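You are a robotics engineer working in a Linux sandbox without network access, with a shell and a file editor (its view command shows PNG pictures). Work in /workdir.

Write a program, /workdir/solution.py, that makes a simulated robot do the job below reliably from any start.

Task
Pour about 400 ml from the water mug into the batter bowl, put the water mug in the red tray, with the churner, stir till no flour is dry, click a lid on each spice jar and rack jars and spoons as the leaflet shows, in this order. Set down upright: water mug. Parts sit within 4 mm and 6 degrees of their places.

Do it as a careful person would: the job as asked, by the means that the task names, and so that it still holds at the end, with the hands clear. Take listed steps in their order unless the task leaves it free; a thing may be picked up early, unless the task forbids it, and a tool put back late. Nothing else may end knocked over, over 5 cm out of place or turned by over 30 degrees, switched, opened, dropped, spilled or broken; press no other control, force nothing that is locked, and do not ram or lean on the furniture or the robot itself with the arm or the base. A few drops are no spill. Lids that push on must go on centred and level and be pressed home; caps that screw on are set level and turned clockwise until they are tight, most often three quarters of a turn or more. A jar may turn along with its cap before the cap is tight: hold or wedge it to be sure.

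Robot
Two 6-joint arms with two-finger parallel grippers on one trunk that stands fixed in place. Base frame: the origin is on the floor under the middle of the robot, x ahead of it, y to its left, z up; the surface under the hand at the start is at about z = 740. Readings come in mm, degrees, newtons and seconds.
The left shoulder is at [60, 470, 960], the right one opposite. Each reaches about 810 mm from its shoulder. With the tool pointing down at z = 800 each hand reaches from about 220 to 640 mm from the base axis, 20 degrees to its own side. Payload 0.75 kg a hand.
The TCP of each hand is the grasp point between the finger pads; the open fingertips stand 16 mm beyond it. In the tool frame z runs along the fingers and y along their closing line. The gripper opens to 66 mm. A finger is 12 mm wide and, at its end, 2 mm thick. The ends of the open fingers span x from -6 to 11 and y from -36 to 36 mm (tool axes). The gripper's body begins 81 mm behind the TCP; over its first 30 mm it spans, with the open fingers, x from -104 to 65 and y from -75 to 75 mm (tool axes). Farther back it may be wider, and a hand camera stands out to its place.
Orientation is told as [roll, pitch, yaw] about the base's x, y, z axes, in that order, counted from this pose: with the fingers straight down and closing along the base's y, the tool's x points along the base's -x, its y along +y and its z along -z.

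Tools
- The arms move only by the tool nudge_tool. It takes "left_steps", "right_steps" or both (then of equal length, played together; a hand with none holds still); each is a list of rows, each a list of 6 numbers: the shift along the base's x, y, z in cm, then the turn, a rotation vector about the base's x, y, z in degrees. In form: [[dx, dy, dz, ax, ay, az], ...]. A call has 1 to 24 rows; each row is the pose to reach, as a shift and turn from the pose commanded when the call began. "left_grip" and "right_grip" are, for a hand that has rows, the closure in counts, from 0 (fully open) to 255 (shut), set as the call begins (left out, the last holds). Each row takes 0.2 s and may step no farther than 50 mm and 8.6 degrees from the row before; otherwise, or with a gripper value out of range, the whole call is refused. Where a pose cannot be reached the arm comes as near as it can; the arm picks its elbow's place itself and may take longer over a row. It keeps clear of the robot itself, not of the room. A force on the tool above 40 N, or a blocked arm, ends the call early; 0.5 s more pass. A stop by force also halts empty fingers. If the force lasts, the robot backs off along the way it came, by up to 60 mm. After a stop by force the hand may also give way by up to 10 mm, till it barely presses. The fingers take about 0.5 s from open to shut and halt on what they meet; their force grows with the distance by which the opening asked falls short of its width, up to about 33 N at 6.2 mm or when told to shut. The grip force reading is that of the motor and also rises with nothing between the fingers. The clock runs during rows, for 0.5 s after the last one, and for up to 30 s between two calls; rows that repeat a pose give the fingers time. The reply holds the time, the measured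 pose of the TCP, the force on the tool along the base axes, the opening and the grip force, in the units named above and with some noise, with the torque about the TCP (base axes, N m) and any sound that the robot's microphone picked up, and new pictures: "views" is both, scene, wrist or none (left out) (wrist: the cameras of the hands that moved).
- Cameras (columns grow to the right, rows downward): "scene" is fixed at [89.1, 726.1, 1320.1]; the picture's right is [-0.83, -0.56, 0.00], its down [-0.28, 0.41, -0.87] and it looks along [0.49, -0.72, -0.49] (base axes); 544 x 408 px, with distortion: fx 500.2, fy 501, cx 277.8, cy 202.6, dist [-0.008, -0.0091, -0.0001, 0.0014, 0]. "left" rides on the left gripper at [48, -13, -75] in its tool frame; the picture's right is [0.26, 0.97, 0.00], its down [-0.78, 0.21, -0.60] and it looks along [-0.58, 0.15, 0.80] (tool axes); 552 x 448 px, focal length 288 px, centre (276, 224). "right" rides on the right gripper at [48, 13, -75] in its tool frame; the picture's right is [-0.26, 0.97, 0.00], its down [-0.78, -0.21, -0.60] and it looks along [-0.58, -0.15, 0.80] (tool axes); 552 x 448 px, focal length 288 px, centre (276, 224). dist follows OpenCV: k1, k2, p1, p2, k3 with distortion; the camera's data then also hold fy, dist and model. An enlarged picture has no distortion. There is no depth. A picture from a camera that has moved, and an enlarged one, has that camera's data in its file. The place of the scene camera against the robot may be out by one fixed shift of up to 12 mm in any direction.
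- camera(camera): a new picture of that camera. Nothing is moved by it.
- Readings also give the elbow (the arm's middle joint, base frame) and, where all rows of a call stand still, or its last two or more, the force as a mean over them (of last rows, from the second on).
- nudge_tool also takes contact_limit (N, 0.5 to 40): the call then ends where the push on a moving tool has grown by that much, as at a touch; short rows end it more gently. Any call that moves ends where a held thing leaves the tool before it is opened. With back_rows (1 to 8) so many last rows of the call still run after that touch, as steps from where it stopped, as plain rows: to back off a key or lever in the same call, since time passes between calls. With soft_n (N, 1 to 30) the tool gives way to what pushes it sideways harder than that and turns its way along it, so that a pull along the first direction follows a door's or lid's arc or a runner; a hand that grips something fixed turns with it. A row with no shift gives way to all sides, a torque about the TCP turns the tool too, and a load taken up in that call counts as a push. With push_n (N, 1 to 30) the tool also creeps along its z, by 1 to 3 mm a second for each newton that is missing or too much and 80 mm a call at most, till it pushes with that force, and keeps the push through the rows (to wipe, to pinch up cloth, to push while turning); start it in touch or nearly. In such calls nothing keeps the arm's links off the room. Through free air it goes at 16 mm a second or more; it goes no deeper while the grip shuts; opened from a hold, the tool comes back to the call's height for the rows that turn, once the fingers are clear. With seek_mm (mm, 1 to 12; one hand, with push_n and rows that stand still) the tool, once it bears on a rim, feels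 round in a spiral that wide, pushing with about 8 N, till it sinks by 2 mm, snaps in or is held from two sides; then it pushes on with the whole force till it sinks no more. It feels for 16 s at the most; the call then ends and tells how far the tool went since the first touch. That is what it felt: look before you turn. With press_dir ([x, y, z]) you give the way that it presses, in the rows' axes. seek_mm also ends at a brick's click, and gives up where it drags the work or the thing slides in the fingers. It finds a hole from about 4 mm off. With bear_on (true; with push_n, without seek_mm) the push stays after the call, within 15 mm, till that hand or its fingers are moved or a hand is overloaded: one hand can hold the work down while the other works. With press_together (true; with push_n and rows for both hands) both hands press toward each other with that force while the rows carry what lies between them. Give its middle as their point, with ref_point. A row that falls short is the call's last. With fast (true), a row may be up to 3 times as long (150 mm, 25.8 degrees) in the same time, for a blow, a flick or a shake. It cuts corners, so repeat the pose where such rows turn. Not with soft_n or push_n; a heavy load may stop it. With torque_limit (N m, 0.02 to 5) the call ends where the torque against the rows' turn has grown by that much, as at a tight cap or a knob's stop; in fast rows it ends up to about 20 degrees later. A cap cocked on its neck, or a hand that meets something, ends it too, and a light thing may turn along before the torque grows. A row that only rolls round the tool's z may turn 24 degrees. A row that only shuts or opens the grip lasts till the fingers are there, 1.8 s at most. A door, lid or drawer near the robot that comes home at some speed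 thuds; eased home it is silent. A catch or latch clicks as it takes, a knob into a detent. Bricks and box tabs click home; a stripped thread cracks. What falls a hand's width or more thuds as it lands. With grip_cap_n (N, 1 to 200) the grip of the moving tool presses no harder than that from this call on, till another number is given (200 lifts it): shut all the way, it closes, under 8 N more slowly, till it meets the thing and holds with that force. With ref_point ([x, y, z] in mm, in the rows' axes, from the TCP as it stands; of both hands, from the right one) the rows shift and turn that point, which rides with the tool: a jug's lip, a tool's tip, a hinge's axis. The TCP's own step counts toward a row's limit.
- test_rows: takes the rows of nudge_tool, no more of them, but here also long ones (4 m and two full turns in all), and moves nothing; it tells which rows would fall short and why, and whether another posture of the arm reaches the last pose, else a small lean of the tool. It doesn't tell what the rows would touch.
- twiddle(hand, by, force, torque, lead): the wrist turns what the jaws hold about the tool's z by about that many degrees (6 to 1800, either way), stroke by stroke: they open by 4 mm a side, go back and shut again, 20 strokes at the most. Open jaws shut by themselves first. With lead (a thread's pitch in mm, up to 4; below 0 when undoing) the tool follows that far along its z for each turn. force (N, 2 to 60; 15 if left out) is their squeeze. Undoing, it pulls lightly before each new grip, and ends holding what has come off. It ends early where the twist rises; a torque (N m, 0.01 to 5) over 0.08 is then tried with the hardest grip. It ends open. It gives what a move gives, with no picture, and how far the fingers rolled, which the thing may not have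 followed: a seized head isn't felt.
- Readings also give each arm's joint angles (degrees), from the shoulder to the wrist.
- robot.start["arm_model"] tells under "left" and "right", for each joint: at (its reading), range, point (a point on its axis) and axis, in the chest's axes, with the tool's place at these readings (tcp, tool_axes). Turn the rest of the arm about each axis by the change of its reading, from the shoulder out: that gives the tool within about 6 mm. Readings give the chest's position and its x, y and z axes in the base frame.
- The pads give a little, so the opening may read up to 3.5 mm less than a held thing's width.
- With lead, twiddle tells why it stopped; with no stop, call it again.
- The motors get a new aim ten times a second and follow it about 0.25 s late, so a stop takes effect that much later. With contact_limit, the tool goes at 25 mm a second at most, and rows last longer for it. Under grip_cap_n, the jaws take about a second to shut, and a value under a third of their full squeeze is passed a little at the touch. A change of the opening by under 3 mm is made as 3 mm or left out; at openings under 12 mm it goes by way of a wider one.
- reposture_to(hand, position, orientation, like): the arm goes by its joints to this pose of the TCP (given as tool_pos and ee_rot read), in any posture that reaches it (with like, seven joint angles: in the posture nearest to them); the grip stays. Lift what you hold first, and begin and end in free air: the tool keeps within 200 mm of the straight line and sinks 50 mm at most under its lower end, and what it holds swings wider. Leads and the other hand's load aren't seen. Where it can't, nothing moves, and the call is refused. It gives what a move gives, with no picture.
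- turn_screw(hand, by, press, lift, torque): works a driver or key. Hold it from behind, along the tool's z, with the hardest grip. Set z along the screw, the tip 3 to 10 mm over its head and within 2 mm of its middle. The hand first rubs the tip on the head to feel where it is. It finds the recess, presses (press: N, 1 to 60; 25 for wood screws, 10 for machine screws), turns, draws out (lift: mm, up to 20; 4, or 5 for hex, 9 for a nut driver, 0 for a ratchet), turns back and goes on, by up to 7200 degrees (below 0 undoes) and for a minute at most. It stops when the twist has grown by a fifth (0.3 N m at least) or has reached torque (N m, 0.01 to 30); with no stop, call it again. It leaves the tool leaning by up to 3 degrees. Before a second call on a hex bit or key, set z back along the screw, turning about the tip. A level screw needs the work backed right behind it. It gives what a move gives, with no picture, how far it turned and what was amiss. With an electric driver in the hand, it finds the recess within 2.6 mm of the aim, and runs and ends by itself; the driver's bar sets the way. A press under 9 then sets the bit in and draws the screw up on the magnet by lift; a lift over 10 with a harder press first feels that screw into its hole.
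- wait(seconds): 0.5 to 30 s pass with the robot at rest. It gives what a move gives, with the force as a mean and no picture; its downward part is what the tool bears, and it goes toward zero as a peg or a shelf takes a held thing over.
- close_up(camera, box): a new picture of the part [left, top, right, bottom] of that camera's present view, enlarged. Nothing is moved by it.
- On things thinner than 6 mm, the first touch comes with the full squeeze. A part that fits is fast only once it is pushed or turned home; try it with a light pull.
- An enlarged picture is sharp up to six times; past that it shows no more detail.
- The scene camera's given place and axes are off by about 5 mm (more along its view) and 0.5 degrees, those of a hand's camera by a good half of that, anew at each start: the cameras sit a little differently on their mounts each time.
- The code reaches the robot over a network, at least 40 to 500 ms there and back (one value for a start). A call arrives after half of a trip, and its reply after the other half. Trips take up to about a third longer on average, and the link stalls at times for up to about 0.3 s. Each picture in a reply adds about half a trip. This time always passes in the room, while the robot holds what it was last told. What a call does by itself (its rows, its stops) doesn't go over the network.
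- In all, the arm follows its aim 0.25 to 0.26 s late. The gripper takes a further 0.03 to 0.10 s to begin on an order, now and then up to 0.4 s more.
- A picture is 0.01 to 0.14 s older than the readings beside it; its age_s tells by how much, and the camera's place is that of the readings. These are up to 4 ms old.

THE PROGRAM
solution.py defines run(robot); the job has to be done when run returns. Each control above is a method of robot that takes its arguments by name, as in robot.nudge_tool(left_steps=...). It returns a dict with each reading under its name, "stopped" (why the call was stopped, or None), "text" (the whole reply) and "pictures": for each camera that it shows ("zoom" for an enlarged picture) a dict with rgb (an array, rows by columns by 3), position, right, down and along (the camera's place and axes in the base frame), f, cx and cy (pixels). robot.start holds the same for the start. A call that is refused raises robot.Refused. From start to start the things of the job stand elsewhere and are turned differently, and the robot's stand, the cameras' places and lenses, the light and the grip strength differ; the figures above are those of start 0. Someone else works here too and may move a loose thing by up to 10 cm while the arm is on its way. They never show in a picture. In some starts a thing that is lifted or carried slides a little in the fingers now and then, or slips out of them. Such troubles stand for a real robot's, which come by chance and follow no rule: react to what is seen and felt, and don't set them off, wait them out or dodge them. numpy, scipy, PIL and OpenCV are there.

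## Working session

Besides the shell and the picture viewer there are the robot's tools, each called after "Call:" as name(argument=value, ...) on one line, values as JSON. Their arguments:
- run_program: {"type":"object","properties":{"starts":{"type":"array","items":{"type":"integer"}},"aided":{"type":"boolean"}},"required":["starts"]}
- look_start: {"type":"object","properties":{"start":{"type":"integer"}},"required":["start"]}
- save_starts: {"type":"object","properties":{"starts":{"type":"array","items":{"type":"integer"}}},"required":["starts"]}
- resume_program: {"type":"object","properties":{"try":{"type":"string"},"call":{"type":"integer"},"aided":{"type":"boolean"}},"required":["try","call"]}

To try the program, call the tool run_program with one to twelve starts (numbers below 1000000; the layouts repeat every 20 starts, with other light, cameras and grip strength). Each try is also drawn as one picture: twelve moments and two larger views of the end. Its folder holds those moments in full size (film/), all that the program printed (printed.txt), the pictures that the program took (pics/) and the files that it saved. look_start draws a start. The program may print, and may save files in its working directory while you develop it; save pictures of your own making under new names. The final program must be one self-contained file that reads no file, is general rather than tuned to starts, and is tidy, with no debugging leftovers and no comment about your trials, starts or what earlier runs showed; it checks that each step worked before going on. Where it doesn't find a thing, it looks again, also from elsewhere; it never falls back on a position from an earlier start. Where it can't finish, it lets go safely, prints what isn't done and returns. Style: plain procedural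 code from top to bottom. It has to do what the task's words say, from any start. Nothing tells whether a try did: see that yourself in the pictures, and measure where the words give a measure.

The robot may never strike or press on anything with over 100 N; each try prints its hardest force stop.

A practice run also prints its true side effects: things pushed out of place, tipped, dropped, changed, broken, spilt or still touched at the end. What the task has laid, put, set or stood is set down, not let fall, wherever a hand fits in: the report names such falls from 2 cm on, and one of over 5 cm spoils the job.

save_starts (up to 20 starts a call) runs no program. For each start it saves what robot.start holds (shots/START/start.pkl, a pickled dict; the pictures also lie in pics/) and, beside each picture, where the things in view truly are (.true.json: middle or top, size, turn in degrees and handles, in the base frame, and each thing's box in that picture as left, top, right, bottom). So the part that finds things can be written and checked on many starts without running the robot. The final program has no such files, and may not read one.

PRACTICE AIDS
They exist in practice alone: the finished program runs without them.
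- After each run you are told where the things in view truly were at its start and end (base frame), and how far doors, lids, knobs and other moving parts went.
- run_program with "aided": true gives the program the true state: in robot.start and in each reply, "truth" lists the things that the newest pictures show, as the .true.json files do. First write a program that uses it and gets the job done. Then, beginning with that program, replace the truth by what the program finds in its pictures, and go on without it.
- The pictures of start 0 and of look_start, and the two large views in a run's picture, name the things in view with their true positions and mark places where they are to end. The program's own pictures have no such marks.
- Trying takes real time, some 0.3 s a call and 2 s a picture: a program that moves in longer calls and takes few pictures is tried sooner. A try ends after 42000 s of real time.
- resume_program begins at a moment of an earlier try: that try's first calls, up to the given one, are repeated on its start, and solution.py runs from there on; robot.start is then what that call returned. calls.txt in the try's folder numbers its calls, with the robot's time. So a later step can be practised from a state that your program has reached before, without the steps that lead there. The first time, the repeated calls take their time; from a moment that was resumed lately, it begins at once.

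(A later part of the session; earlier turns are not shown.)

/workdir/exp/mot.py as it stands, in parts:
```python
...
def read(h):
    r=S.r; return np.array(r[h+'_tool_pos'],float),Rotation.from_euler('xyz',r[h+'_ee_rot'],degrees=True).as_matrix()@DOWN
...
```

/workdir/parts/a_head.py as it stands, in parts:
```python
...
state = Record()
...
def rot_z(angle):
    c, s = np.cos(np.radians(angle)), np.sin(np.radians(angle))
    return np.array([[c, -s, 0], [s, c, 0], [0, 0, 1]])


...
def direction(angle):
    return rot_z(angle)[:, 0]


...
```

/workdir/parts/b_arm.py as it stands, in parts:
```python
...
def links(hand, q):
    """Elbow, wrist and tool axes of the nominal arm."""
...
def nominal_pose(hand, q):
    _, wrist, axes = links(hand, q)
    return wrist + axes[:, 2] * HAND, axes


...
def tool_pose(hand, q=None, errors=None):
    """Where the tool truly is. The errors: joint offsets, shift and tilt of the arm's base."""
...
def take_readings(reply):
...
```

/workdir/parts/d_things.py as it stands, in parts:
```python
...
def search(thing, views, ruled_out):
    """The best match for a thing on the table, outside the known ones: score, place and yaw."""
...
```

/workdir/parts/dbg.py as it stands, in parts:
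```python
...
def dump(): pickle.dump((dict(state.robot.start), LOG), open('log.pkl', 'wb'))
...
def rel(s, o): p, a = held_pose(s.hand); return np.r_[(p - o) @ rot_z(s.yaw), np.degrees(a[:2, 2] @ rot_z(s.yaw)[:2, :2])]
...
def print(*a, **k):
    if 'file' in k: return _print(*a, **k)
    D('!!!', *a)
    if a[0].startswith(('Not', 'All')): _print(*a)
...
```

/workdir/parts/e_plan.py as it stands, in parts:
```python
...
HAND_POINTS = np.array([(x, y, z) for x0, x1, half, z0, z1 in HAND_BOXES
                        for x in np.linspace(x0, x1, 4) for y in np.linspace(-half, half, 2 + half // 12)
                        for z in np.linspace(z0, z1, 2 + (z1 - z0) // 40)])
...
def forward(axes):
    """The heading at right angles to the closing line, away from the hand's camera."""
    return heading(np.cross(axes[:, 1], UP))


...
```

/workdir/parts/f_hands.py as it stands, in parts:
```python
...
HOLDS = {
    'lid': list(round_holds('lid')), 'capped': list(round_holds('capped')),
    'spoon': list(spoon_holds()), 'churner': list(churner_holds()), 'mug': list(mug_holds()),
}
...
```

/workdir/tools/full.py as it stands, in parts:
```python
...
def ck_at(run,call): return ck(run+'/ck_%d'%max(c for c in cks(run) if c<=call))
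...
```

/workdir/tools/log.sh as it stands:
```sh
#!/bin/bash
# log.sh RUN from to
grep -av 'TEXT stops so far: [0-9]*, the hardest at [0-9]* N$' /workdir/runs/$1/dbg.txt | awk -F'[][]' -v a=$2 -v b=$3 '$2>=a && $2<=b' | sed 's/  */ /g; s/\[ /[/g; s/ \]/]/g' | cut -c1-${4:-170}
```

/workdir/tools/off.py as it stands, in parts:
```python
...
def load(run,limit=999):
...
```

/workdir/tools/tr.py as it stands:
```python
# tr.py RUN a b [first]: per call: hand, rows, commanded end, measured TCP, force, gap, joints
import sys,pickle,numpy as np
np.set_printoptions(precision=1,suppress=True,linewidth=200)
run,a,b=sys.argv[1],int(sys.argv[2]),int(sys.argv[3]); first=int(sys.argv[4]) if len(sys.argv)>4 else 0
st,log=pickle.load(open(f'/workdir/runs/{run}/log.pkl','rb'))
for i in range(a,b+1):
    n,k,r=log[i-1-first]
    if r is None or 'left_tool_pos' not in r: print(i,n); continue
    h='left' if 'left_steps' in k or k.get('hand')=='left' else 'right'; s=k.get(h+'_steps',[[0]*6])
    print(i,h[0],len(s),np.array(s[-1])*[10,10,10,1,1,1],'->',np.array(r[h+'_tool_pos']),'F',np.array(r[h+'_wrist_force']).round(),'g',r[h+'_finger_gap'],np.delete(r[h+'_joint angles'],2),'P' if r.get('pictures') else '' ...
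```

View /workdir/view/a.png

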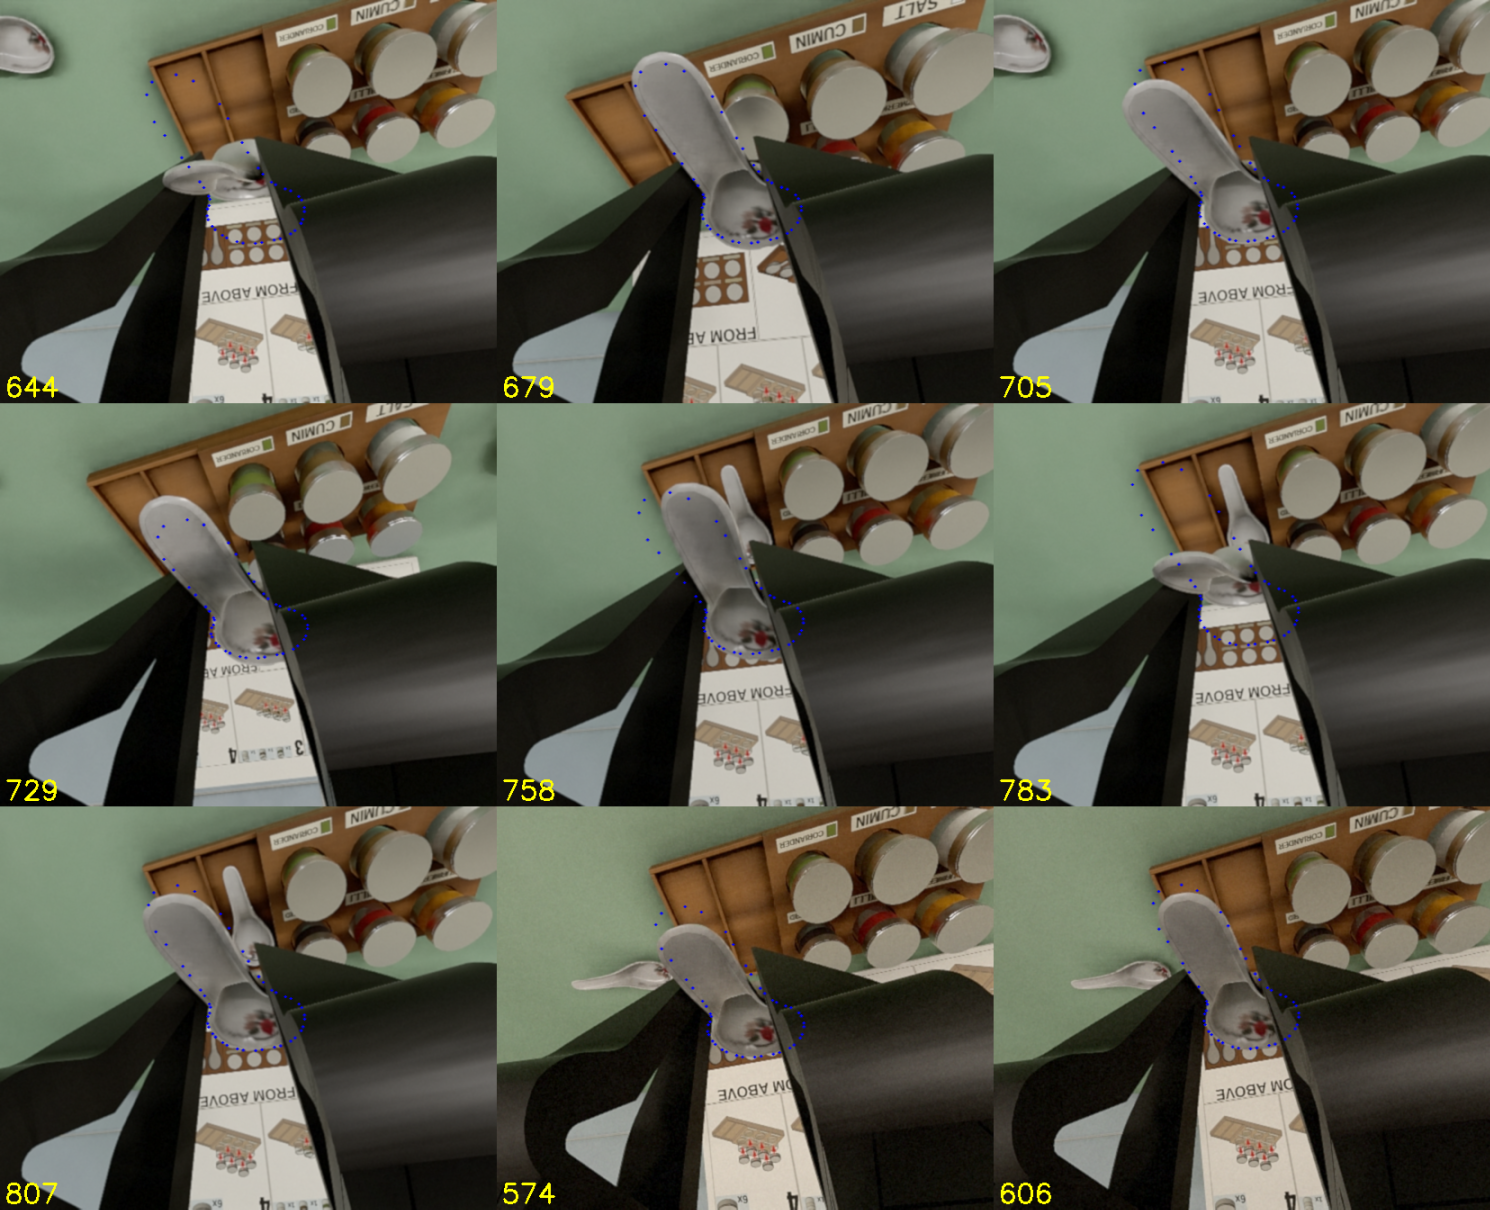

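```bash
cd /workdir && python tools/tr.py 026_start78 579 584 | cut -c1-140; python tools/tr.py 026_start69 558 563 | cut -c1-140;  tools/log.sh 026_start63 655 770 140 | grep -v "sight\|====="; tools/log.sh 026_start72 655 770 140 | grep -v "sight\|====="
```

```text
579 r 5 [ -5.   17.9 -64.8   0.3   1.7   0.3] -> [ 605.3 -479.2  797.5] F [ 1. -1.  2.] g 31.7 [  -6.7   53.3   56.7   16.4   75.1 -110.5]  
580 r 1 [ 0.  0. -0.  0. -0.  0.] -> [ 605.1 -479.1  797.3] F [ 2. -1.  2.] g 31.7 [  -6.7   53.3   56.8   16.4   75.1 -110.5] P 
581 r 5 [ -1.6  11.7 -32.5   0.1  -0.1   0.3] -> [ 603.4 -467.   764.3] F [ 2. -1.  2.] g 31.7 [  -5.5   55.4   59.4   17.    69.9 -111.2]  
582 r 7 [ 0.  0.  0. -0. -0. -0.] -> [ 601.4 -466.6  761. ] F [ 0. -1.  1.] g 17.5 [  -5.5   55.7   59.4   17.    70.  -111.3]  
583 r 7 [ 0.  0.  0.  0. -0.  0.] -> [ 601.4 -466.5  760.8] F [ 0. -0.  1.] g 17.2 [  -5.5   55.8   59.4   17.    70.  -111.3]  
584 r 5 [ 4.4 -1.5 51.  -0.5 -1.7 -0.3] -> [ 601.9 -466.   794.2] F [ 1.  1. -4.] g 17.2 [  -5.4   52.8   58.4   16.7   74.1 -110. ]  
558 r 5 [ -4.6  20.4 -47.3   0.3  -0.    0.8] -> [ 591.6 -460.2  795.6] F [ 0. -1.  3.] g 31.8 [  -4.6   53.4   57.1   15.5   78.3 -114.3]  
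559 r 1 [ 0. -0.  0. -0. -0. -0.] -> [ 591.4 -460.2  794.9] F [-2. -1.  1.] g 31.8 [  -4.6   53.4   57.1   15.5   78.3 -114.3] P 
560 r 5 [ -2.6  11.5 -31.9   0.2  -0.    0.3] -> [ 589.7 -449.6  764.1] F [ 1. -1.  2.] g 31.8 [  -3.7   55.8   58.9   16.5   74.  -115.3]  
561 r 7 [ 0.  0.  0.  0. -0.  0.] -> [ 588.1 -448.4  759.8] F [ 0. -0.  1.] g 17.4 [  -3.5   56.    59.3   16.4   73.6 -115.3]  
562 r 7 [ 0.  0.  0.  0.  0. -0.] -> [ 588.  -448.3  759.6] F [ 1. -0.  2.] g 16.9 [  -3.5   56.    59.3   16.5   73.6 -115.3]  
563 r 5 [ 3.9 -1.5 48.6 -0.5 -1.6 -0.5] -> [ 587.2 -448.1  792.7] F [ 4.  1. -4.] g 16.9 [  -3.5   52.7   59.2   16.1   77.  -113.9]  
[658] probe False [1.6 0.7 -1.2 0.3 -0.2] [-3.5 -2.8 6.2]
[663] probe False [2.6 -0.6 0.2 0.3 -0.] [-2.9 -2.4 6.7]
[667] probe False [1.2 0.8 -1.5 0.7 -0.4] [-9.2 -6.6 6.4]
[673] probe True [0.2 -1.4 -5.8 0.5 -0.1] [-5.7 -4.1 1.8]
[676] lower 6.0 -2 [0.2 -1.4 8.2 0.5 -0.1] -> [1.9 -1.2 7.6 -0.5 0.2] [9.2 6.2 -4.3]
[680] probe True [1. -3.8 -4.5 0.5 0.2] [-7.5 -6.9 3.5]
[683] lower 6.0 -2 [1. -3.8 9.5 0.5 0.2] -> [2.8 -3.6 8.3 -0.6 0.2] [4.2 2.5 -2.6]
[689] probe False [2.1 -5.3 -3.6 0.4 -0.3] [-1.4 -2.1 5.5]
[694] probe False [1. -0.8 -1.7 0.2 -0.] [-5.8 -4.4 7.7]
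[700] probe False [1.2 -0.9 -2.6 0.6 -0.5] [-6.2 -3.9 6.6]
[706] probe False [0.4 1.4 -2.4 0.3 -0.1] [-4.2 -3.1 7.8]
[712] probe False [0.3 2.2 -3.6 0.9 -0.3] [-6.1 -5.2 5.6]
[720] probe True [0.1 0.8 -4.3 0.7 0.] [-0.6 1.4 2.6]
[722] lower 6.0 -2 [0.1 0.8 9.7 0.7 0.] -> [1.6 0.4 10.3 -0.7 0.2] [6.3 5. -3.]
[722] !!! While trying to rack the cumin jar: the rack is not where it was.
[734] FIND 3 []
[734] PUT cumin r tilt28 sw0 c0.0 r484
[745] lower 9 -0.5 [-0.3 0. 13.1 0.1 -0.3] -> [0.6 1.1 1.3 -0.2 0.2] [-1.2 -2.3 6.7]
[747] GRIP cumin r tilt28 sw0 c0.0 r485
[751] seen cumin [320.6 -77.5] 53.9 TRUE [320.0, -76.0, 769.0] yaw 40.0 tilt 0 z [740.0, 798.0]
[758] gap 46.4 off [-0.8 -0. 0.2] [2.6 4.2 0.2]
[763] seen rack [604.6 -108.7] -79.8 TRUE [604.0, -107.0, 754.0] yaw -80.0 tilt 0 z [740.0, 768.0]
[764] PUT cumin r tilt28 sw7 c0.1 r652
[663] probe False [1.8 -1.3 -1.9 0.1 -0.] [-3.7 -3.6 5.6]
[670] probe False [0.3 0.7 -2. 0.6 -0.1] [-10.6 -7. 3.9]
[677] probe True [-0.4 -0.5 -8.4 1. -0.] [-9.3 -6.5 0.4]
[680] lower 6.0 -2 [-0.4 -0.5 5.6 1. -0.] -> [0.2 -0.8 7.4 -0.2 0.] [5.3 2.9 -0.9]
[686] probe False [1.7 -0.9 -0.5 0.3 -0.3] [-8.3 -6.2 7.]
[691] probe False [2.7 -0.3 -0.1 0. -0.] [-5.9 -4.4 7.3]
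[697] probe False [2.6 -0.8 -0.8 0.3 -0.3] [-9. -6.5 4.3]
[703] probe False [2.3 -0.1 -2.2 0.2 -0.1] [-8.4 -5.2 7.4]
[711] probe False [1.4 1.1 -1.5 0.4 -0.4] [-9. -5.9 6.]
[718] probe False [3.4 -1. -0.1 0.8 -0.1] [-10.5 -6.6 2.9]
[726] probe False [0.6 0.8 -3. 0.7 -0.] [2.6 1.9 6.3]
[726] !!! While trying to rack the cumin jar: the rack is not where it was.
[737] FIND 3 []
[737] PUT cumin r tilt20 sw0 c0.0 r612
[750] lower 9 -0.5 [0. 0.2 13.1 -0. 0.] -> [-0.7 0.8 1.6 0.1 -0.2] [1.6 1.1 2.8]
[752] GRIP cumin r tilt20 sw0 c0.0 r611
[755] seen cumin [397.8 30.1] 55.3 TRUE [398.0, 30.0, 769.0] yaw -94.0 tilt 0 z [740.0, 798.0]
[760] gap 46.5 off [1.3 -0. -0.1] [-3.3 -5.7 1.1]
[764] seen rack [619.8 -145.9] -83.9 TRUE [620.0, -146.0, 754.0] yaw -84.0 tilt 0 z [740.0, 768.0]
[765] PUT cumin r tilt20 sw7 c0.0 r646
```

```bash
cd /workdir && tools/log.sh 026_start63 605 656 130 | grep -v "====="; tools/log.sh 026_start63 762 790 130 | grep -v "====="; tools/log.sh 026_start72 605 660 130 | grep -v "====="; tools/log.sh 026_start72 762 785 130 | grep -v "====="; python - <<'EOF'
import re,glob
for f in sorted(glob.glob('/workdir/runs/026_*/dbg.txt')):
    out=[];cur=None
    for l in open(f):
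        m=re.search(r'PUT (\S+)( \d)? (\w) tilt(\d+) sw(\S+) \S+ r(\d+)',l)
        if m: cur=[m[1][:3],m[4],0,0]; out.append(cur)
        if 'probe' in l: cur[2]+=1
    print(f[-10:-8],'lids',[c[2] for c in out if c[0]=='lid' and c[2]],' '.join('%s/%s:%d'%tuple(c[:3]) for c in out if c[0]!='lid' and c[2]))
EOF
```

```text
[606] lower 6.0 -2 [-1.6 -1.3 9.5 0.9 -0.] -> [1.2 -1.4 1.2 -0.3 0.2] [-0.3 -1.3 3.3]
[610] sight salt match 0.93 shown 1.00 [1.6 1. -0.1] [-0. -0. -0.] d 225.5
[610] seen salt [556.5 3.5] 43.3 TRUE [555.0, 5.0, 783.0] yaw 82.0 tilt 0 z [754.0, 812.0]
[610] GRIP cumin r tilt28 sw0 c0.0 r485
[613] sight cumin match 0.97 shown 1.00 [-0.8 0.7 -0.6] [-0. -0. 0.8] d 221.5
[613] seen cumin [328. -66.2] 53.6 TRUE [327.0, -65.0, 769.0] yaw 43.0 tilt 0 z [740.0, 798.0]
[616] sight cumin match 0.90 shown 1.00 [1.5 -0.2 -1.] [0. 0. 0.] d 168.4
[621] gap 46.4 off [1.1 0. -0.8] [-3.2 -3.9 0.9]
[625] sight rack match 1.00 shown 0.38 [0. 0.4 -0.2] [-0. 0. 0.] d 248.6
[625] seen rack [604.7 -108.8] -79.8 TRUE [604.0, -107.0, 754.0] yaw -80.0 tilt 0 z [740.0, 768.0]
[626] sight cumin match 0.60 shown 0.50 [-0. 0. -0.6] [0. 0. -0.] d 135.5
[626] PUT cumin r tilt28 sw8 c0.1 r652
[635] probe False [2.6 -0.6 0.1 0.3 -0.1] [-9.2 -8.6 7.3]
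[641] probe False [1.2 -1.2 -0.2 0.5 0.] [-8.7 -7.1 6.7]
[648] probe False [2.6 -0.9 -0.9 0.2 -0.1] [-3.9 -3.3 8.]
[654] probe False [1.7 -0.7 -0. 0.3 -0.1] [-1.1 -2.4 7.9]
[763] sight rack match 1.00 shown 0.39 [-0. -0. 0.2] [-0. 0. -0.] d 249.4
[763] seen rack [604.6 -108.7] -79.8 TRUE [604.0, -107.0, 754.0] yaw -80.0 tilt 0 z [740.0, 768.0]
[764] sight cumin match 0.59 shown 0.57 [0. 0. -0.5] [-0. -0. 0.] d 137.5
[764] PUT cumin r tilt28 sw7 c0.1 r652
[771] probe False [3. 0.3 -0.3 0.3 -0.1] [-9.1 -8.7 7.6]
[776] probe False [1.9 -0.1 -0.5 0.3 -0.2] [-1.1 -0.8 7.4]
[781] probe False [2. -0.8 -3.1 0.5 -0.2] [-5.9 -4.7 3.9]
[787] probe False [2.3 -1.1 -0.7 0. -0.1] [1.2 0.8 4.6]
[605] sight salt match 0.97 shown 1.00 [-0.3 -0.6 0.1] [-0. -0. -0.] d 219.6
[605] seen salt [579.3 -30.8] 40.5 TRUE [580.0, -31.0, 783.0] yaw -151.0 tilt 0 z [754.0, 812.0]
[605] GRIP cumin r tilt20 sw0 c0.0 r612
[608] sight cumin match 0.93 shown 1.00 [-0.2 -0.4 -0.1] [0. 0. 0.] d 225.7
[608] seen cumin [404.6 36.1] -13.8 TRUE [405.0, 36.0, 769.0] yaw -95.0 tilt 0 z [740.0, 798.0]
[611] sight cumin match 0.93 shown 1.00 [-0.1 0.1 -0.5] [0. -0. 0.] d 173.7
[615] gap 46.5 off [0.1 -0.2 -0.1] [7.2 10.3 0.1]
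[619] sight rack match 1.00 shown 0.46 [-0.2 0. -0.] [-0. -0. -0.] d 241.9
[619] seen rack [619.3 -145.5] -83.9 TRUE [620.0, -146.0, 754.0] yaw -84.0 tilt 0 z [740.0, 768.0]
[620] sight cumin match 0.75 shown 0.53 [-0. -0. -0.1] [-0. 0. -0.] d 143.4
[620] PUT cumin r tilt20 sw7 c0.0 r646
[628] probe False [1.1 -0.7 -2.4 0.6 -0.1] [-10.6 -7.1 5.]
[632] probe True [0.9 -0.7 -6.6 0.8 -0.2] [-4.5 -3.2 2.1]
[635] lower 6.0 -2 [0.9 -0.7 7.4 0.8 -0.2] -> [1.5 -0.4 7.2 -0.2 -0.] [5.2 3.2 -2.2]
[641] probe False [2. 0. -1.5 0.6 -0.4] [-9.8 -7.4 4.3]
[649] probe False [2.7 -0.2 -0.8 0.1 -0.7] [-1.6 -1. 7.6]
[654] probe False [2.5 -0.5 -2.2 0.6 -0.1] [-6.9 -5.3 5.]
[764] sight rack match 0.98 shown 0.45 [-0.3 0. -0.1] [-0. 0. -0.] d 244.3
[764] seen rack [619.8 -145.9] -83.9 TRUE [620.0, -146.0, 754.0] yaw -84.0 tilt 0 z [740.0, 768.0]
[765] sight cumin match 0.73 shown 0.50 [-0. -0. 0.5] [-0. 0. -0.] d 143.0
[765] PUT cumin r tilt20 sw7 c0.0 r646
[771] probe True [-1.2 0.1 -5.2 0.9 -0.2] [-3.1 -2.4 1.6]
[775] lower 6.0 -2 [-1.2 0.1 8.8 0.9 -0.2] -> [-0.7 0.6 1.2 0. -0.1] [7.9 5. -1.6]
[779] sight cumin match 0.97 shown 1.00 [0.7 -0.6 0.4] [-0. -0. -0.] d 225.5
[779] seen cumin [586.2 -94.1] 43.7 TRUE [586.0, -94.0, 783.0] yaw -106.0 tilt 0 z [754.0, 812.0]
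[779] GRIP coriander r tilt10 sw0 c0.0 r415
[782] sight coriander match 0.97 shown 1.00 [-0.2 0.1 -0.2] [0. -0. -0.] d 230.4
[782] seen coriander [454.4 -340.3] 18.4 TRUE [455.0, -341.0, 769.0] yaw -139.0 tilt 0 z [740.0, 798.0]
[784] sight coriander match 0.93 shown 1.00 [0.3 0. -0.4] [0. -0. 0.] d 179.8
[784] sight coriander match 0.93 shown 1.00 [0.3 0. -0.4] [0. -0. 0.] d 179.8
60 lids [1, 1, 1, 1, 1, 1] tur/49:1 chi/42:1 mus/35:1 sal/28:1 cum/20:1 cor/20:7
61 lids [1, 1, 1, 1, 1, 1] tur/42:1 chi/28:1 mus/20:1 sal/20:3 cum/10:1 cor/10:1
62 lids [1, 1, 1, 1, 1, 1] tur/49:4 chi/42:1 mus/42:1 sal/28:1 cum/35:1 cor/20:3
63 lids [1, 1, 1, 1, 1, 1] tur/49:1 chi/49:1 mus/35:1 sal/35:3 cum/28:15 cum/28:5 cor/42:1
66 lids [1, 1, 1, 1, 1, 1] tur/49:1 chi/42:3 mus/42:3 sal/42:2 cum/20:1 cor/42:3
69 lids [1, 1, 1, 1, 1, 1] tur/49:1 chi/49:1 mus/42:1 sal/28:1 cum/20:1 cor/10:1
71 lids [1, 1, 1, 1, 1, 1] tur/56:2 chi/42:3 mus/35:1 sal/35:1 cum/20:1 cor/20:1
72 lids [1, 1, 1, 1, 1, 1] tur/49:3 chi/42:6 mus/28:1 sal/28:1 cum/20:15 cum/20:1 cor/10:1
75 lids [1, 1, 1, 1, 1, 1] tur/42:1 chi/49:1 mus/28:1 sal/35:1 cum/28:1 cor/20:2 cor/20:1
77 lids [1, 1, 1, 1, 1, 1] tur/49:4 chi/35:3 mus/42:1 sal/28:5 cum/35:1 cor/10:1
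78 lids [1, 1, 1, 1, 1, 1] tur/49:1 chi/49:5 mus/42:1 sal/28:3 cum/20:3 cor/20:1
79 lids [1, 1, 1, 1, 1, 1] tur/49:1 chi/49:2 mus/42:5 sal/28:1 cum/28:3 cor/42:1
```

```bash
cd /workdir && cat > /tmp/j2.py <<'EOF'
exec(open('/workdir/tools/full.py').read())
import re
np.set_printoptions(precision=1,suppress=True)
rings = [(0, 0)] + [(2, angle) for angle in (0, 180, 60, 240, 120, 300)] + [(3.8, angle) for angle in range(0, 360, 45)]
R=[]
for d in sorted(sum([glob.glob('/workdir/runs/%s*'%a) for a in sys.argv[1:]],[])):
    run=d.split('/')[-1]; st,log=pickle.load(open(d+'/log.pkl','rb')); cur=None
    def Q(n): return np.array(log[n-1][2]['right_joint angles'],float)[[0,1,3,4,5,6]]
    def Q(n):
        take_readings(log[n-1][2]); return state.arms['right'].q.copy()
    for l in open(d+'/dbg.txt'):
        m=re.match(r'\[(\d+)\] PUT (\S+) r tilt(\d+) sw(\S+) \S+ r(\d+)',l)
        if m: cur=dict(name=m[2],tilt=int(m[3]),r=int(m[5]),k=0); ck_at(run,int(m[1])); continue
        if 'PUT' in l: cur=None
        m=re.match(r'\[(\d+)\]\s+probe (\w+) \[(.*?)\]',l)
        if m and cur:
            n=int(m[1]); rel=np.array(m[3].split(),float); b=n
            while len(log[b-1][1].get('right_steps',[]))==3: b-=1
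            hold=next(h for h in HOLDS['capped'] if abs(np.degrees(np.arccos(-h.axes[2,2]))-cur['tilt'])<1); g=-hold.axes.T@hold.point
            P=lambda q:(lambda p,a:p+a@g)(*tool_pose('right',q))
            p0,p1=P(Q(b)),P(Q(n)); Z=rot_z(forward(tool_pose('right',Q(n))[1])); r0=rel[:3]+(p0-p1)@Z
            rad,ang=rings[cur['k']]; aim=rad*direction(ang); cur['k']+=1
            land=r0-r0[2]*np.array([(960-768)/cur['r'],0,1])+aim
            R.append(dict(run=run[-2:],n=n,ok=m[2]=='True',land=land,end=rel[:3]+aim,dq=Q(n)-Q(b),calls=n-b,**cur)); 
        m=re.match(r'\[(\d+)\]\s+lower 6.0 -2 .*-> \[(.*?)\]',l)
        if m and cur: R[-1]['low']=np.array(m[2].split(),float)[:3]+aim
pickle.dump(R,open('/tmp/probes.pkl','wb'))
for r in R:
    if r['k']==1 or r['run'] in ('63','72','60') : print(r['run'],r['name'][:3],r['tilt'],r['k'],'OK' if r['ok'] else '--',r['land'][:2],r['end'],r.get('low',''))
EOF
python /tmp/j2.py 026 | tr -s ' ' | sed 's/\[ /[/g' > /tmp/o1; awk '$4==1 && $5=="--"' /tmp/o1 | head -30; python - <<'EOF'
import pickle,numpy as np
np.set_printoptions(precision=2,suppress=True)
R=pickle.load(open('/tmp/probes.pkl','rb'))
for lo,hi in ((0,21),(22,36),(37,60)):
    for ok in (1,0):
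        S=[r for r in R if lo<=r['tilt']<=hi and bool(ok)==(r['ok'] and r['low'][2]<7) and r['k']==1]
        print(lo,ok,len(S),'land',np.mean([r['land'][:2] for r in S],0),np.std([r['land'][:2] for r in S],0),'end',np.mean([r['end'] for r in S],0),'dq',np.mean([r['dq'] for r in S],0), 'low',ok and np.mean([r['low'] for r in S],0))
S=[r for r in R if r['k']>1 and r['ok'] and r['low'][2]<7]
for r in S: print(r['run'],r['name'][:3],r['tilt'],r['k'],r['land'][:2],r['end'],r['low'])
EOF
```

```text
60 cor 20 1 -- [-0.5 -0.2] [-0.5 0.1 -2.4] 
61 sal 20 1 -- [0.2 1. ] [1.7 1.4 -0.7] 
62 tur 49 1 -- [-0.4 0.4] [0.7 0.1 -1.5] 
62 cor 20 1 -- [-0.3 -1.5] [-0.9 -0.4 -1.9] 
63 sal 35 1 -- [0.1 -0.3] [1.1 -0.6 0.5] 
63 cum 28 1 -- [0.5 -0.8] [2.6 -0.6 0.1] 
63 cum 28 1 -- [0.8 0.3] [3. 0.3 -0.3] 
66 chi 42 1 -- [0.7 0.1] [3.1 -0.6 -0.4] 
66 mus 42 1 -- [0. -0.2] [-0.3 -0.9 -1.9] 
66 sal 42 1 -- [0.1 0.4] [0.9 -0.2 -1.5] 
66 cor 42 1 -- [0.8 -0.8] [2.4 -1.1 -0.1] 
71 tur 56 1 -- [0.3 -0.4] [0.4 -0.7 -3.1] 
71 chi 42 1 -- [0.7 -0.1] [1.5 -0.9 -1.8] 
72 tur 49 1 -- [1.2 -0.6] [1.5 0.3 -1.4] 
72 chi 42 1 -- [0.8 -1.3] [0.5 0.5 -2.9] 
72 cum 20 1 -- [-0.1 -0.3] [1.1 -0.7 -2.4] 
75 cor 20 1 -- [-0. -0.9] [0.2 -0.6 -1.6] 
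77 tur 49 1 -- [0.3 -0.4] [1.6 0.4 -1.5] 
77 chi 35 1 -- [0.3 -0.8] [1.8 -1.2 0.4] 
77 sal 28 1 -- [-0.6 0.1] [-0.6 0.4 -2.5] 
78 chi 49 1 -- [0.8 -0.5] [0.8 0.1 -1.8] 
78 sal 28 1 -- [0. -0.] [1.7 0.2 -0.7] 
78 cum 20 1 -- [-0.1 -0.6] [1.7 -0.6 -0.5] 
79 chi 49 1 -- [1. -0.5] [1.9 -0.4 -1.5] 
79 mus 42 1 -- [0.6 -0.6] [1.9 -1. -1.1] 
79 cum 28 1 -- [0.5 -1.3] [3.5 -1.9 1.5] 
0 1 14 land [ 0.25 -0.51] [0.51 0.55] end [-0.95 -0.17 -5.85] dq [-0.05  1.09  0.04  0.01 -0.18 -0.01] low [ 0.29 -0.31  2.19]
0 0 6 land [-0.12 -0.41] [0.2  0.75] end [ 0.55 -0.13 -1.58] dq [-0.03  0.87 -0.24  0.04 -0.05  0.07] low 0
22 1 15 land [ 0.33 -0.41] [0.39 0.51] end [-0.87 -0.2  -6.  ] dq [-0.01  1.05 -0.01 -0.01 -0.13 -0.04] low [ 0.44 -0.31  1.39]
22 0 7 land [ 0.23 -0.4 ] [0.43 0.54] end [ 1.87 -0.49 -0.14] dq [-0.02  0.66 -0.23  0.08 -0.23 -0.03] low 0
37 1 17 land [ 0.19 -0.39] [0.5  0.52] end [-1.24 -0.02 -5.99] dq [-0.03  1.    0.03  0.05 -0.09 -0.05] low [-0.06 -0.28  0.15]
37 0 13 land [ 0.52 -0.33] [0.41 0.45] end [ 1.3  -0.34 -1.58] dq [-0.05  0.72 -0.03  0.22 -0.37 -0.13] low 0
60 cor 20 7 [ 1.52 -1.93] [ 2.    0.07 -4.2 ] [ 2.1  -1.23 -1.2 ]
61 sal 20 3 [-1.4   0.15] [-2.8 -0.6 -4.6] [-1.9 -0.6  0. ]
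62 tur 49 4 [1.09 1.07] [ 0.9   0.03 -4.2 ] [1.4  0.33 0.5 ]
62 cor 20 3 [-1.37 -1.17] [-3.3  0.  -6.4] [-1.7 -0.6  3.4]
63 sal 35 3 [-1.96 -0.01] [-3.6 -1.3 -4.5] [-0.8 -1.4  1.2]
63 cum 28 5 [-0.94 -1.42] [-0.5  -1.13 -4.4 ] [-1.3  -1.43 -0.8 ]
66 chi 42 3 [-1.01 -0.01] [-3.4  0.3 -8.3] [-3.8 -0.9  0.2]
66 mus 42 3 [-2.08 -0.37] [-2.8 -0.7 -5. ] [-2.6 -0.8 -0.2]
66 sal 42 2 [ 2.15 -0.51] [ 0.9 -0.7 -6.9] [ 2.8 -0.3  0.8]
66 cor 42 3 [-2.18 -1.44] [-3.1 -0.5 -4.6] [-3.5 -0.6  0.3]
71 tur 56 2 [2.11 1.22] [ 1.6 -0.2 -6.2] [ 3.4 -0.1  0.2]
71 chi 42 3 [-1.75 -1.2 ] [-1.9 -1.  -6.5] [-1.5 -0.7 -0.5]
72 tur 49 3 [-2.23 -0.44] [-4.2 -0.9 -7.2] [-2.2 -0.6  0.2]
72 chi 42 6 [-1.25  1.71] [-0.7   0.43 -5.5 ] [ 0.4  -0.17  5.3 ]
77 tur 49 4 [1.71 2.06] [-0.7   0.03 -7.3 ] [0.4  0.43 0.3 ]
77 chi 35 3 [-2.02 -0.53] [-3.8  0.2 -4.6] [-3.7  0.  -1. ]
77 sal 28 5 [-0.99 -1.74] [-2.2   0.37 -7.4 ] [ 0.4   0.47 -0.2 ]
78 chi 49 5 [-1.12 -2.38] [-1.5  -0.53 -4.2 ] [-0.1  -1.03 -0.2 ]
78 sal 28 3 [-2.18  0.31] [-4.2 -0.1 -7.1] [-2.  0.  4.]
78 cum 20 3 [-1.14 -0.48] [-3.5  0.2 -4. ] [-1.1 -0.7  0.4]
79 chi 49 2 [ 1.93 -1.14] [ 0.1 -0.2 -7.5] [ 2.5 -0.2  1.3]
79 mus 42 5 [-1.08 -2.41] [-0.3   0.37 -5.8 ] [-0.   -1.03  0.3 ]
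79 cum 28 3 [-1.75 -1.12] [-2.9  0.5 -6.4] [-1.4  0.   2.7]
```

```bash
cd /workdir && tools/log.sh 026_start75 570 592 130; python tools/tr.py 026_start75 583 590 | cut -c1-140;  tools/log.sh 026_start75 640 692 130 | grep -v sight; python tools/tr.py 026_start75 683 688 | cut -c1-140; cat > /tmp/k.py <<'EOF'
exec(open('/workdir/tools/full.py').read())
np.set_printoptions(precision=0,suppress=True)
for run,calls in (('026_start72',(285,292)),('026_start77',(145,152)),('026_start72',(430,)),('026_start66',(513,))):
    st,log=pickle.load(open('/workdir/runs/%s/log.pkl'%run,'rb')); ck_at(run,calls[0])
    for n in calls:
        take_readings(log[n-1][2]); a=state.arms['right']; p,ax=nominal_pose('right',a.q); P=p+HAND_POINTS@ax.T
        print(run,n,p,a.q,'tilt',np.degrees(np.arccos(-ax[2,2])).round(),'minx',P[P[:,0].argmin()],HAND_POINTS[P[:,0].argmin()],'wrist',links('right',a.q)[1])
EOF
python /tmp/k.py; grep -h "robot's body" runs/02[1-5]*/dbg.txt | wc -l
```

```text
[572] sight rack match 1.00 shown 0.36 [-0.4 0.5 0.3] [-0. 0. 0.2] d 238.9
[572] seen rack [578.6 -93.8] -86.6 TRUE [583.0, -91.0, 754.0] yaw -87.0 tilt 0 z [740.0, 768.0]
[573] sight coriander match 0.53 shown 0.57 [-0. 0. 1.7] [0. 0. 0.] d 128.1
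[573] PUT coriander r tilt20 sw8 c0.0 r612
[580] probe False [0.2 -0.6 -1.6 1.1 -0.1] [-9.1 -7.2 8.5]
[587] probe False [1.3 -1.4 -0.7 0.4 -0.1] [-1.4 -1. 8.4]
[590] !!! While trying to rack the coriander jar: something is under the right hand.
[591] PUT coriander r tilt20 sw0 c0.0 r599
583 r 2 [ 0.  -1.7 -0.2  0.   0.  -0.1] -> [560.  -97.3 838. ] F [11.  8. -3.] g 46.5 [35.9 49.4 56.9  3.  53.5 -9.7]  
584 r 2 [-3.6  2.8 -2.  -0.1  0.2  0.4] -> [558.5 -98.2 837.6] F [10.  8. -4.] g 46.5 [36.  49.1 57.7  2.9 53.1 -9.6]  
585 r 3 [ -2.6  -5.  -34.1  -1.9   2.5  -0.5] -> [557.1 -99.5 827.7] F [-1. -0.  6.] g 46.5 [35.9 49.8 58.   3.  52.6 -9.8]  
586 r 3 [-0.3 -0.2 -2.  -0.1  0.2 -0. ] -> [557.4 -99.4 827.7] F [-7. -6.  6.] g 46.5 [35.9 50.1 57.6  2.9 53.  -9.4]  
587 r 3 [-0.3 -0.3 -2.  -0.1  0.2  0. ] -> [557.6 -99.4 827.6] F [-1. -1.  8.] g 46.5 [35.9 50.1 57.6  2.9 53.  -9.4]  
588 r 2 [ 0.9  1.6 38.4  2.1 -2.7  0.4] -> [ 555.3 -100.9  838.2] F [10.  8. -4.] g 46.5 [ 35.9  48.2  59.3   3.1  52.6 -10.1]  
589 r 2 [ -4.5  -1.6 -26.6  -1.4   1.9   0.1] -> [ 553.4 -101.8  830.7] F [-7. -6. -0.] g 46.5 [ 35.9  48.6  59.7   3.2  52.3 -10.1]  
590 r 2 [ 6.5  3.8 32.4  1.6 -2.3 -0.3] -> [558.8 -98.7 842.9] F [ 1.  0. -3.] g 46.5 [35.9 48.6 57.5  2.9 53.6 -9.8]  
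[645] gap 19.1 off [-1.6 -0. -0.8] [-4.4 -0.3 1.9]
[650] seen rack [578.3 -94.1] -86.7 TRUE [583.0, -91.0, 754.0] yaw -87.0 tilt 0 z [740.0, 768.0]
[650] PUT spoon 1 r tilt20 sw-26 c1.5 r603
[657] lower 9 -0.5 [-0.2 -1. 14.8 0.1 0.5] -> [-0.6 -3.1 0. 0.2 0.2] [-4.5 -3.6 2.5]
[665] lower 9 -0.5 [-0.7 -0.5 15.1 0.2 0.3] -> [-3. -2.9 2.3 0.6 0.4] [-3.2 -2.8 2.7]
[670] lower 9 -0.5 [0.7 -0.3 12.3 -0.2 0.] -> [-0.3 -0.6 0.1 0.2 -0.] [-1.6 -1.9 3.5]
[674] seen spoon 1 [580.8 -170.5] -175.2 TRUE [586.0, -167.0, 772.0] yaw -175.0 tilt 1 z [753.0, 790.0]
[674] ===== rack spoon 2 sim 1086.8 cpu 65.3
[674] GRIP spoon 2 r tilt30 sw24 c2.4 r683
[678] seen spoon 2 [742. -429.3] -153.7 TRUE [748.0, -425.0, 758.0] yaw -154.0 tilt 1 z [739.0, 776.0]
[688] !!! While trying to rack spoon 2: something is under the right hand.
[689] GRIP spoon 2 r tilt30 sw22 c2.1 r683
683 r 2 [ 2.3  0.2  0.7 -0.1 -0.7 -0.3] -> [ 733.4 -433.   768.5] F [-9. -0.  3.] g 32.0 [ -0.6  64.9  43.   18.   45.8 -35.8]  
684 r 2 [-6.9  0.8 -8.4 -0.1  1.7  0.3] -> [ 730.5 -432.3  762.7] F [ 1. -0.  2.] g 32.0 [ -0.5  65.3  43.1  17.7  46.1 -35.7]  
685 r 2 [ 7.9  0.7 26.3  0.4 -2.6 -0.3] -> [ 731.3 -430.8  765.4] F [-1.  1. -4.] g 32.0 [ -0.4  65.3  42.6  17.7  46.7 -35.4]  
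686 r 2 [ 1.2 -4.7  2.  -0.2 -0.5 -0.2] -> [ 733.2 -430.8  767.2] F [16. -1. -5.] g 32.0 [ -0.4  65.1  43.   17.8  45.7 -35.4]  
687 r 2 [-2.4 -0.5 -0.3 -0.1  0.7  0.4] -> [ 729.2 -432.8  765.6] F [ 1.  0. -4.] g 32.0 [ -0.7  64.9  43.3  18.1  46.8 -36.1]  
688 r 2 [ 7.   3.9  8.8 -0.2 -1.8 -0.2] -> [ 737.  -431.3  774.9] F [ 8.  1. -4.] g 32.0 [ -0.4  64.8  42.1  17.6  46.  -35.4]  
026_start72 285 [ 235. -287.  766.] [ 46.  13. 143.  -1.  23.  52.] tilt 1.0 minx [ 167. -309.  853.] [ 65. -26. -88.] wrist [ 231. -290.  966.]
026_start72 292 [ 236. -287.  763.] [ 46.  14. 143.  -0.  22.  50.] tilt 1.0 minx [ 167. -311.  849.] [ 65. -26. -88.] wrist [ 232. -290.  963.]
026_start77 145 [ 247. -177.  764.] [ 54.  21. 128.  17.  24. -49.] tilt 11.0 minx [ 171. -224.  838.] [ 36.  75. -81.] wrist [ 249. -213.  960.]
026_start77 152 [ 247. -176.  764.] [ 54.  21. 128.  17.  23. -49.] tilt 11.0 minx [ 171. -223.  838.] [ 36.  75. -81.] wrist [ 249. -213.  960.]
026_start72 430 [ 512. -232.  895.] [ 28.  16. 116.  43.  -0. -24.] tilt 48.0 minx [ 331. -267. 1021.] [  40.   42. -215.] wrist [ 380. -301. 1029.]
026_start66 513 [ 546. -360.  858.] [ 13.  20. 117.  58.  -0. -47.] tilt 43.0 minx [ 369. -350.  993.] [  40.   42. -215.] wrist [ 413. -390. 1004.]
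10
```

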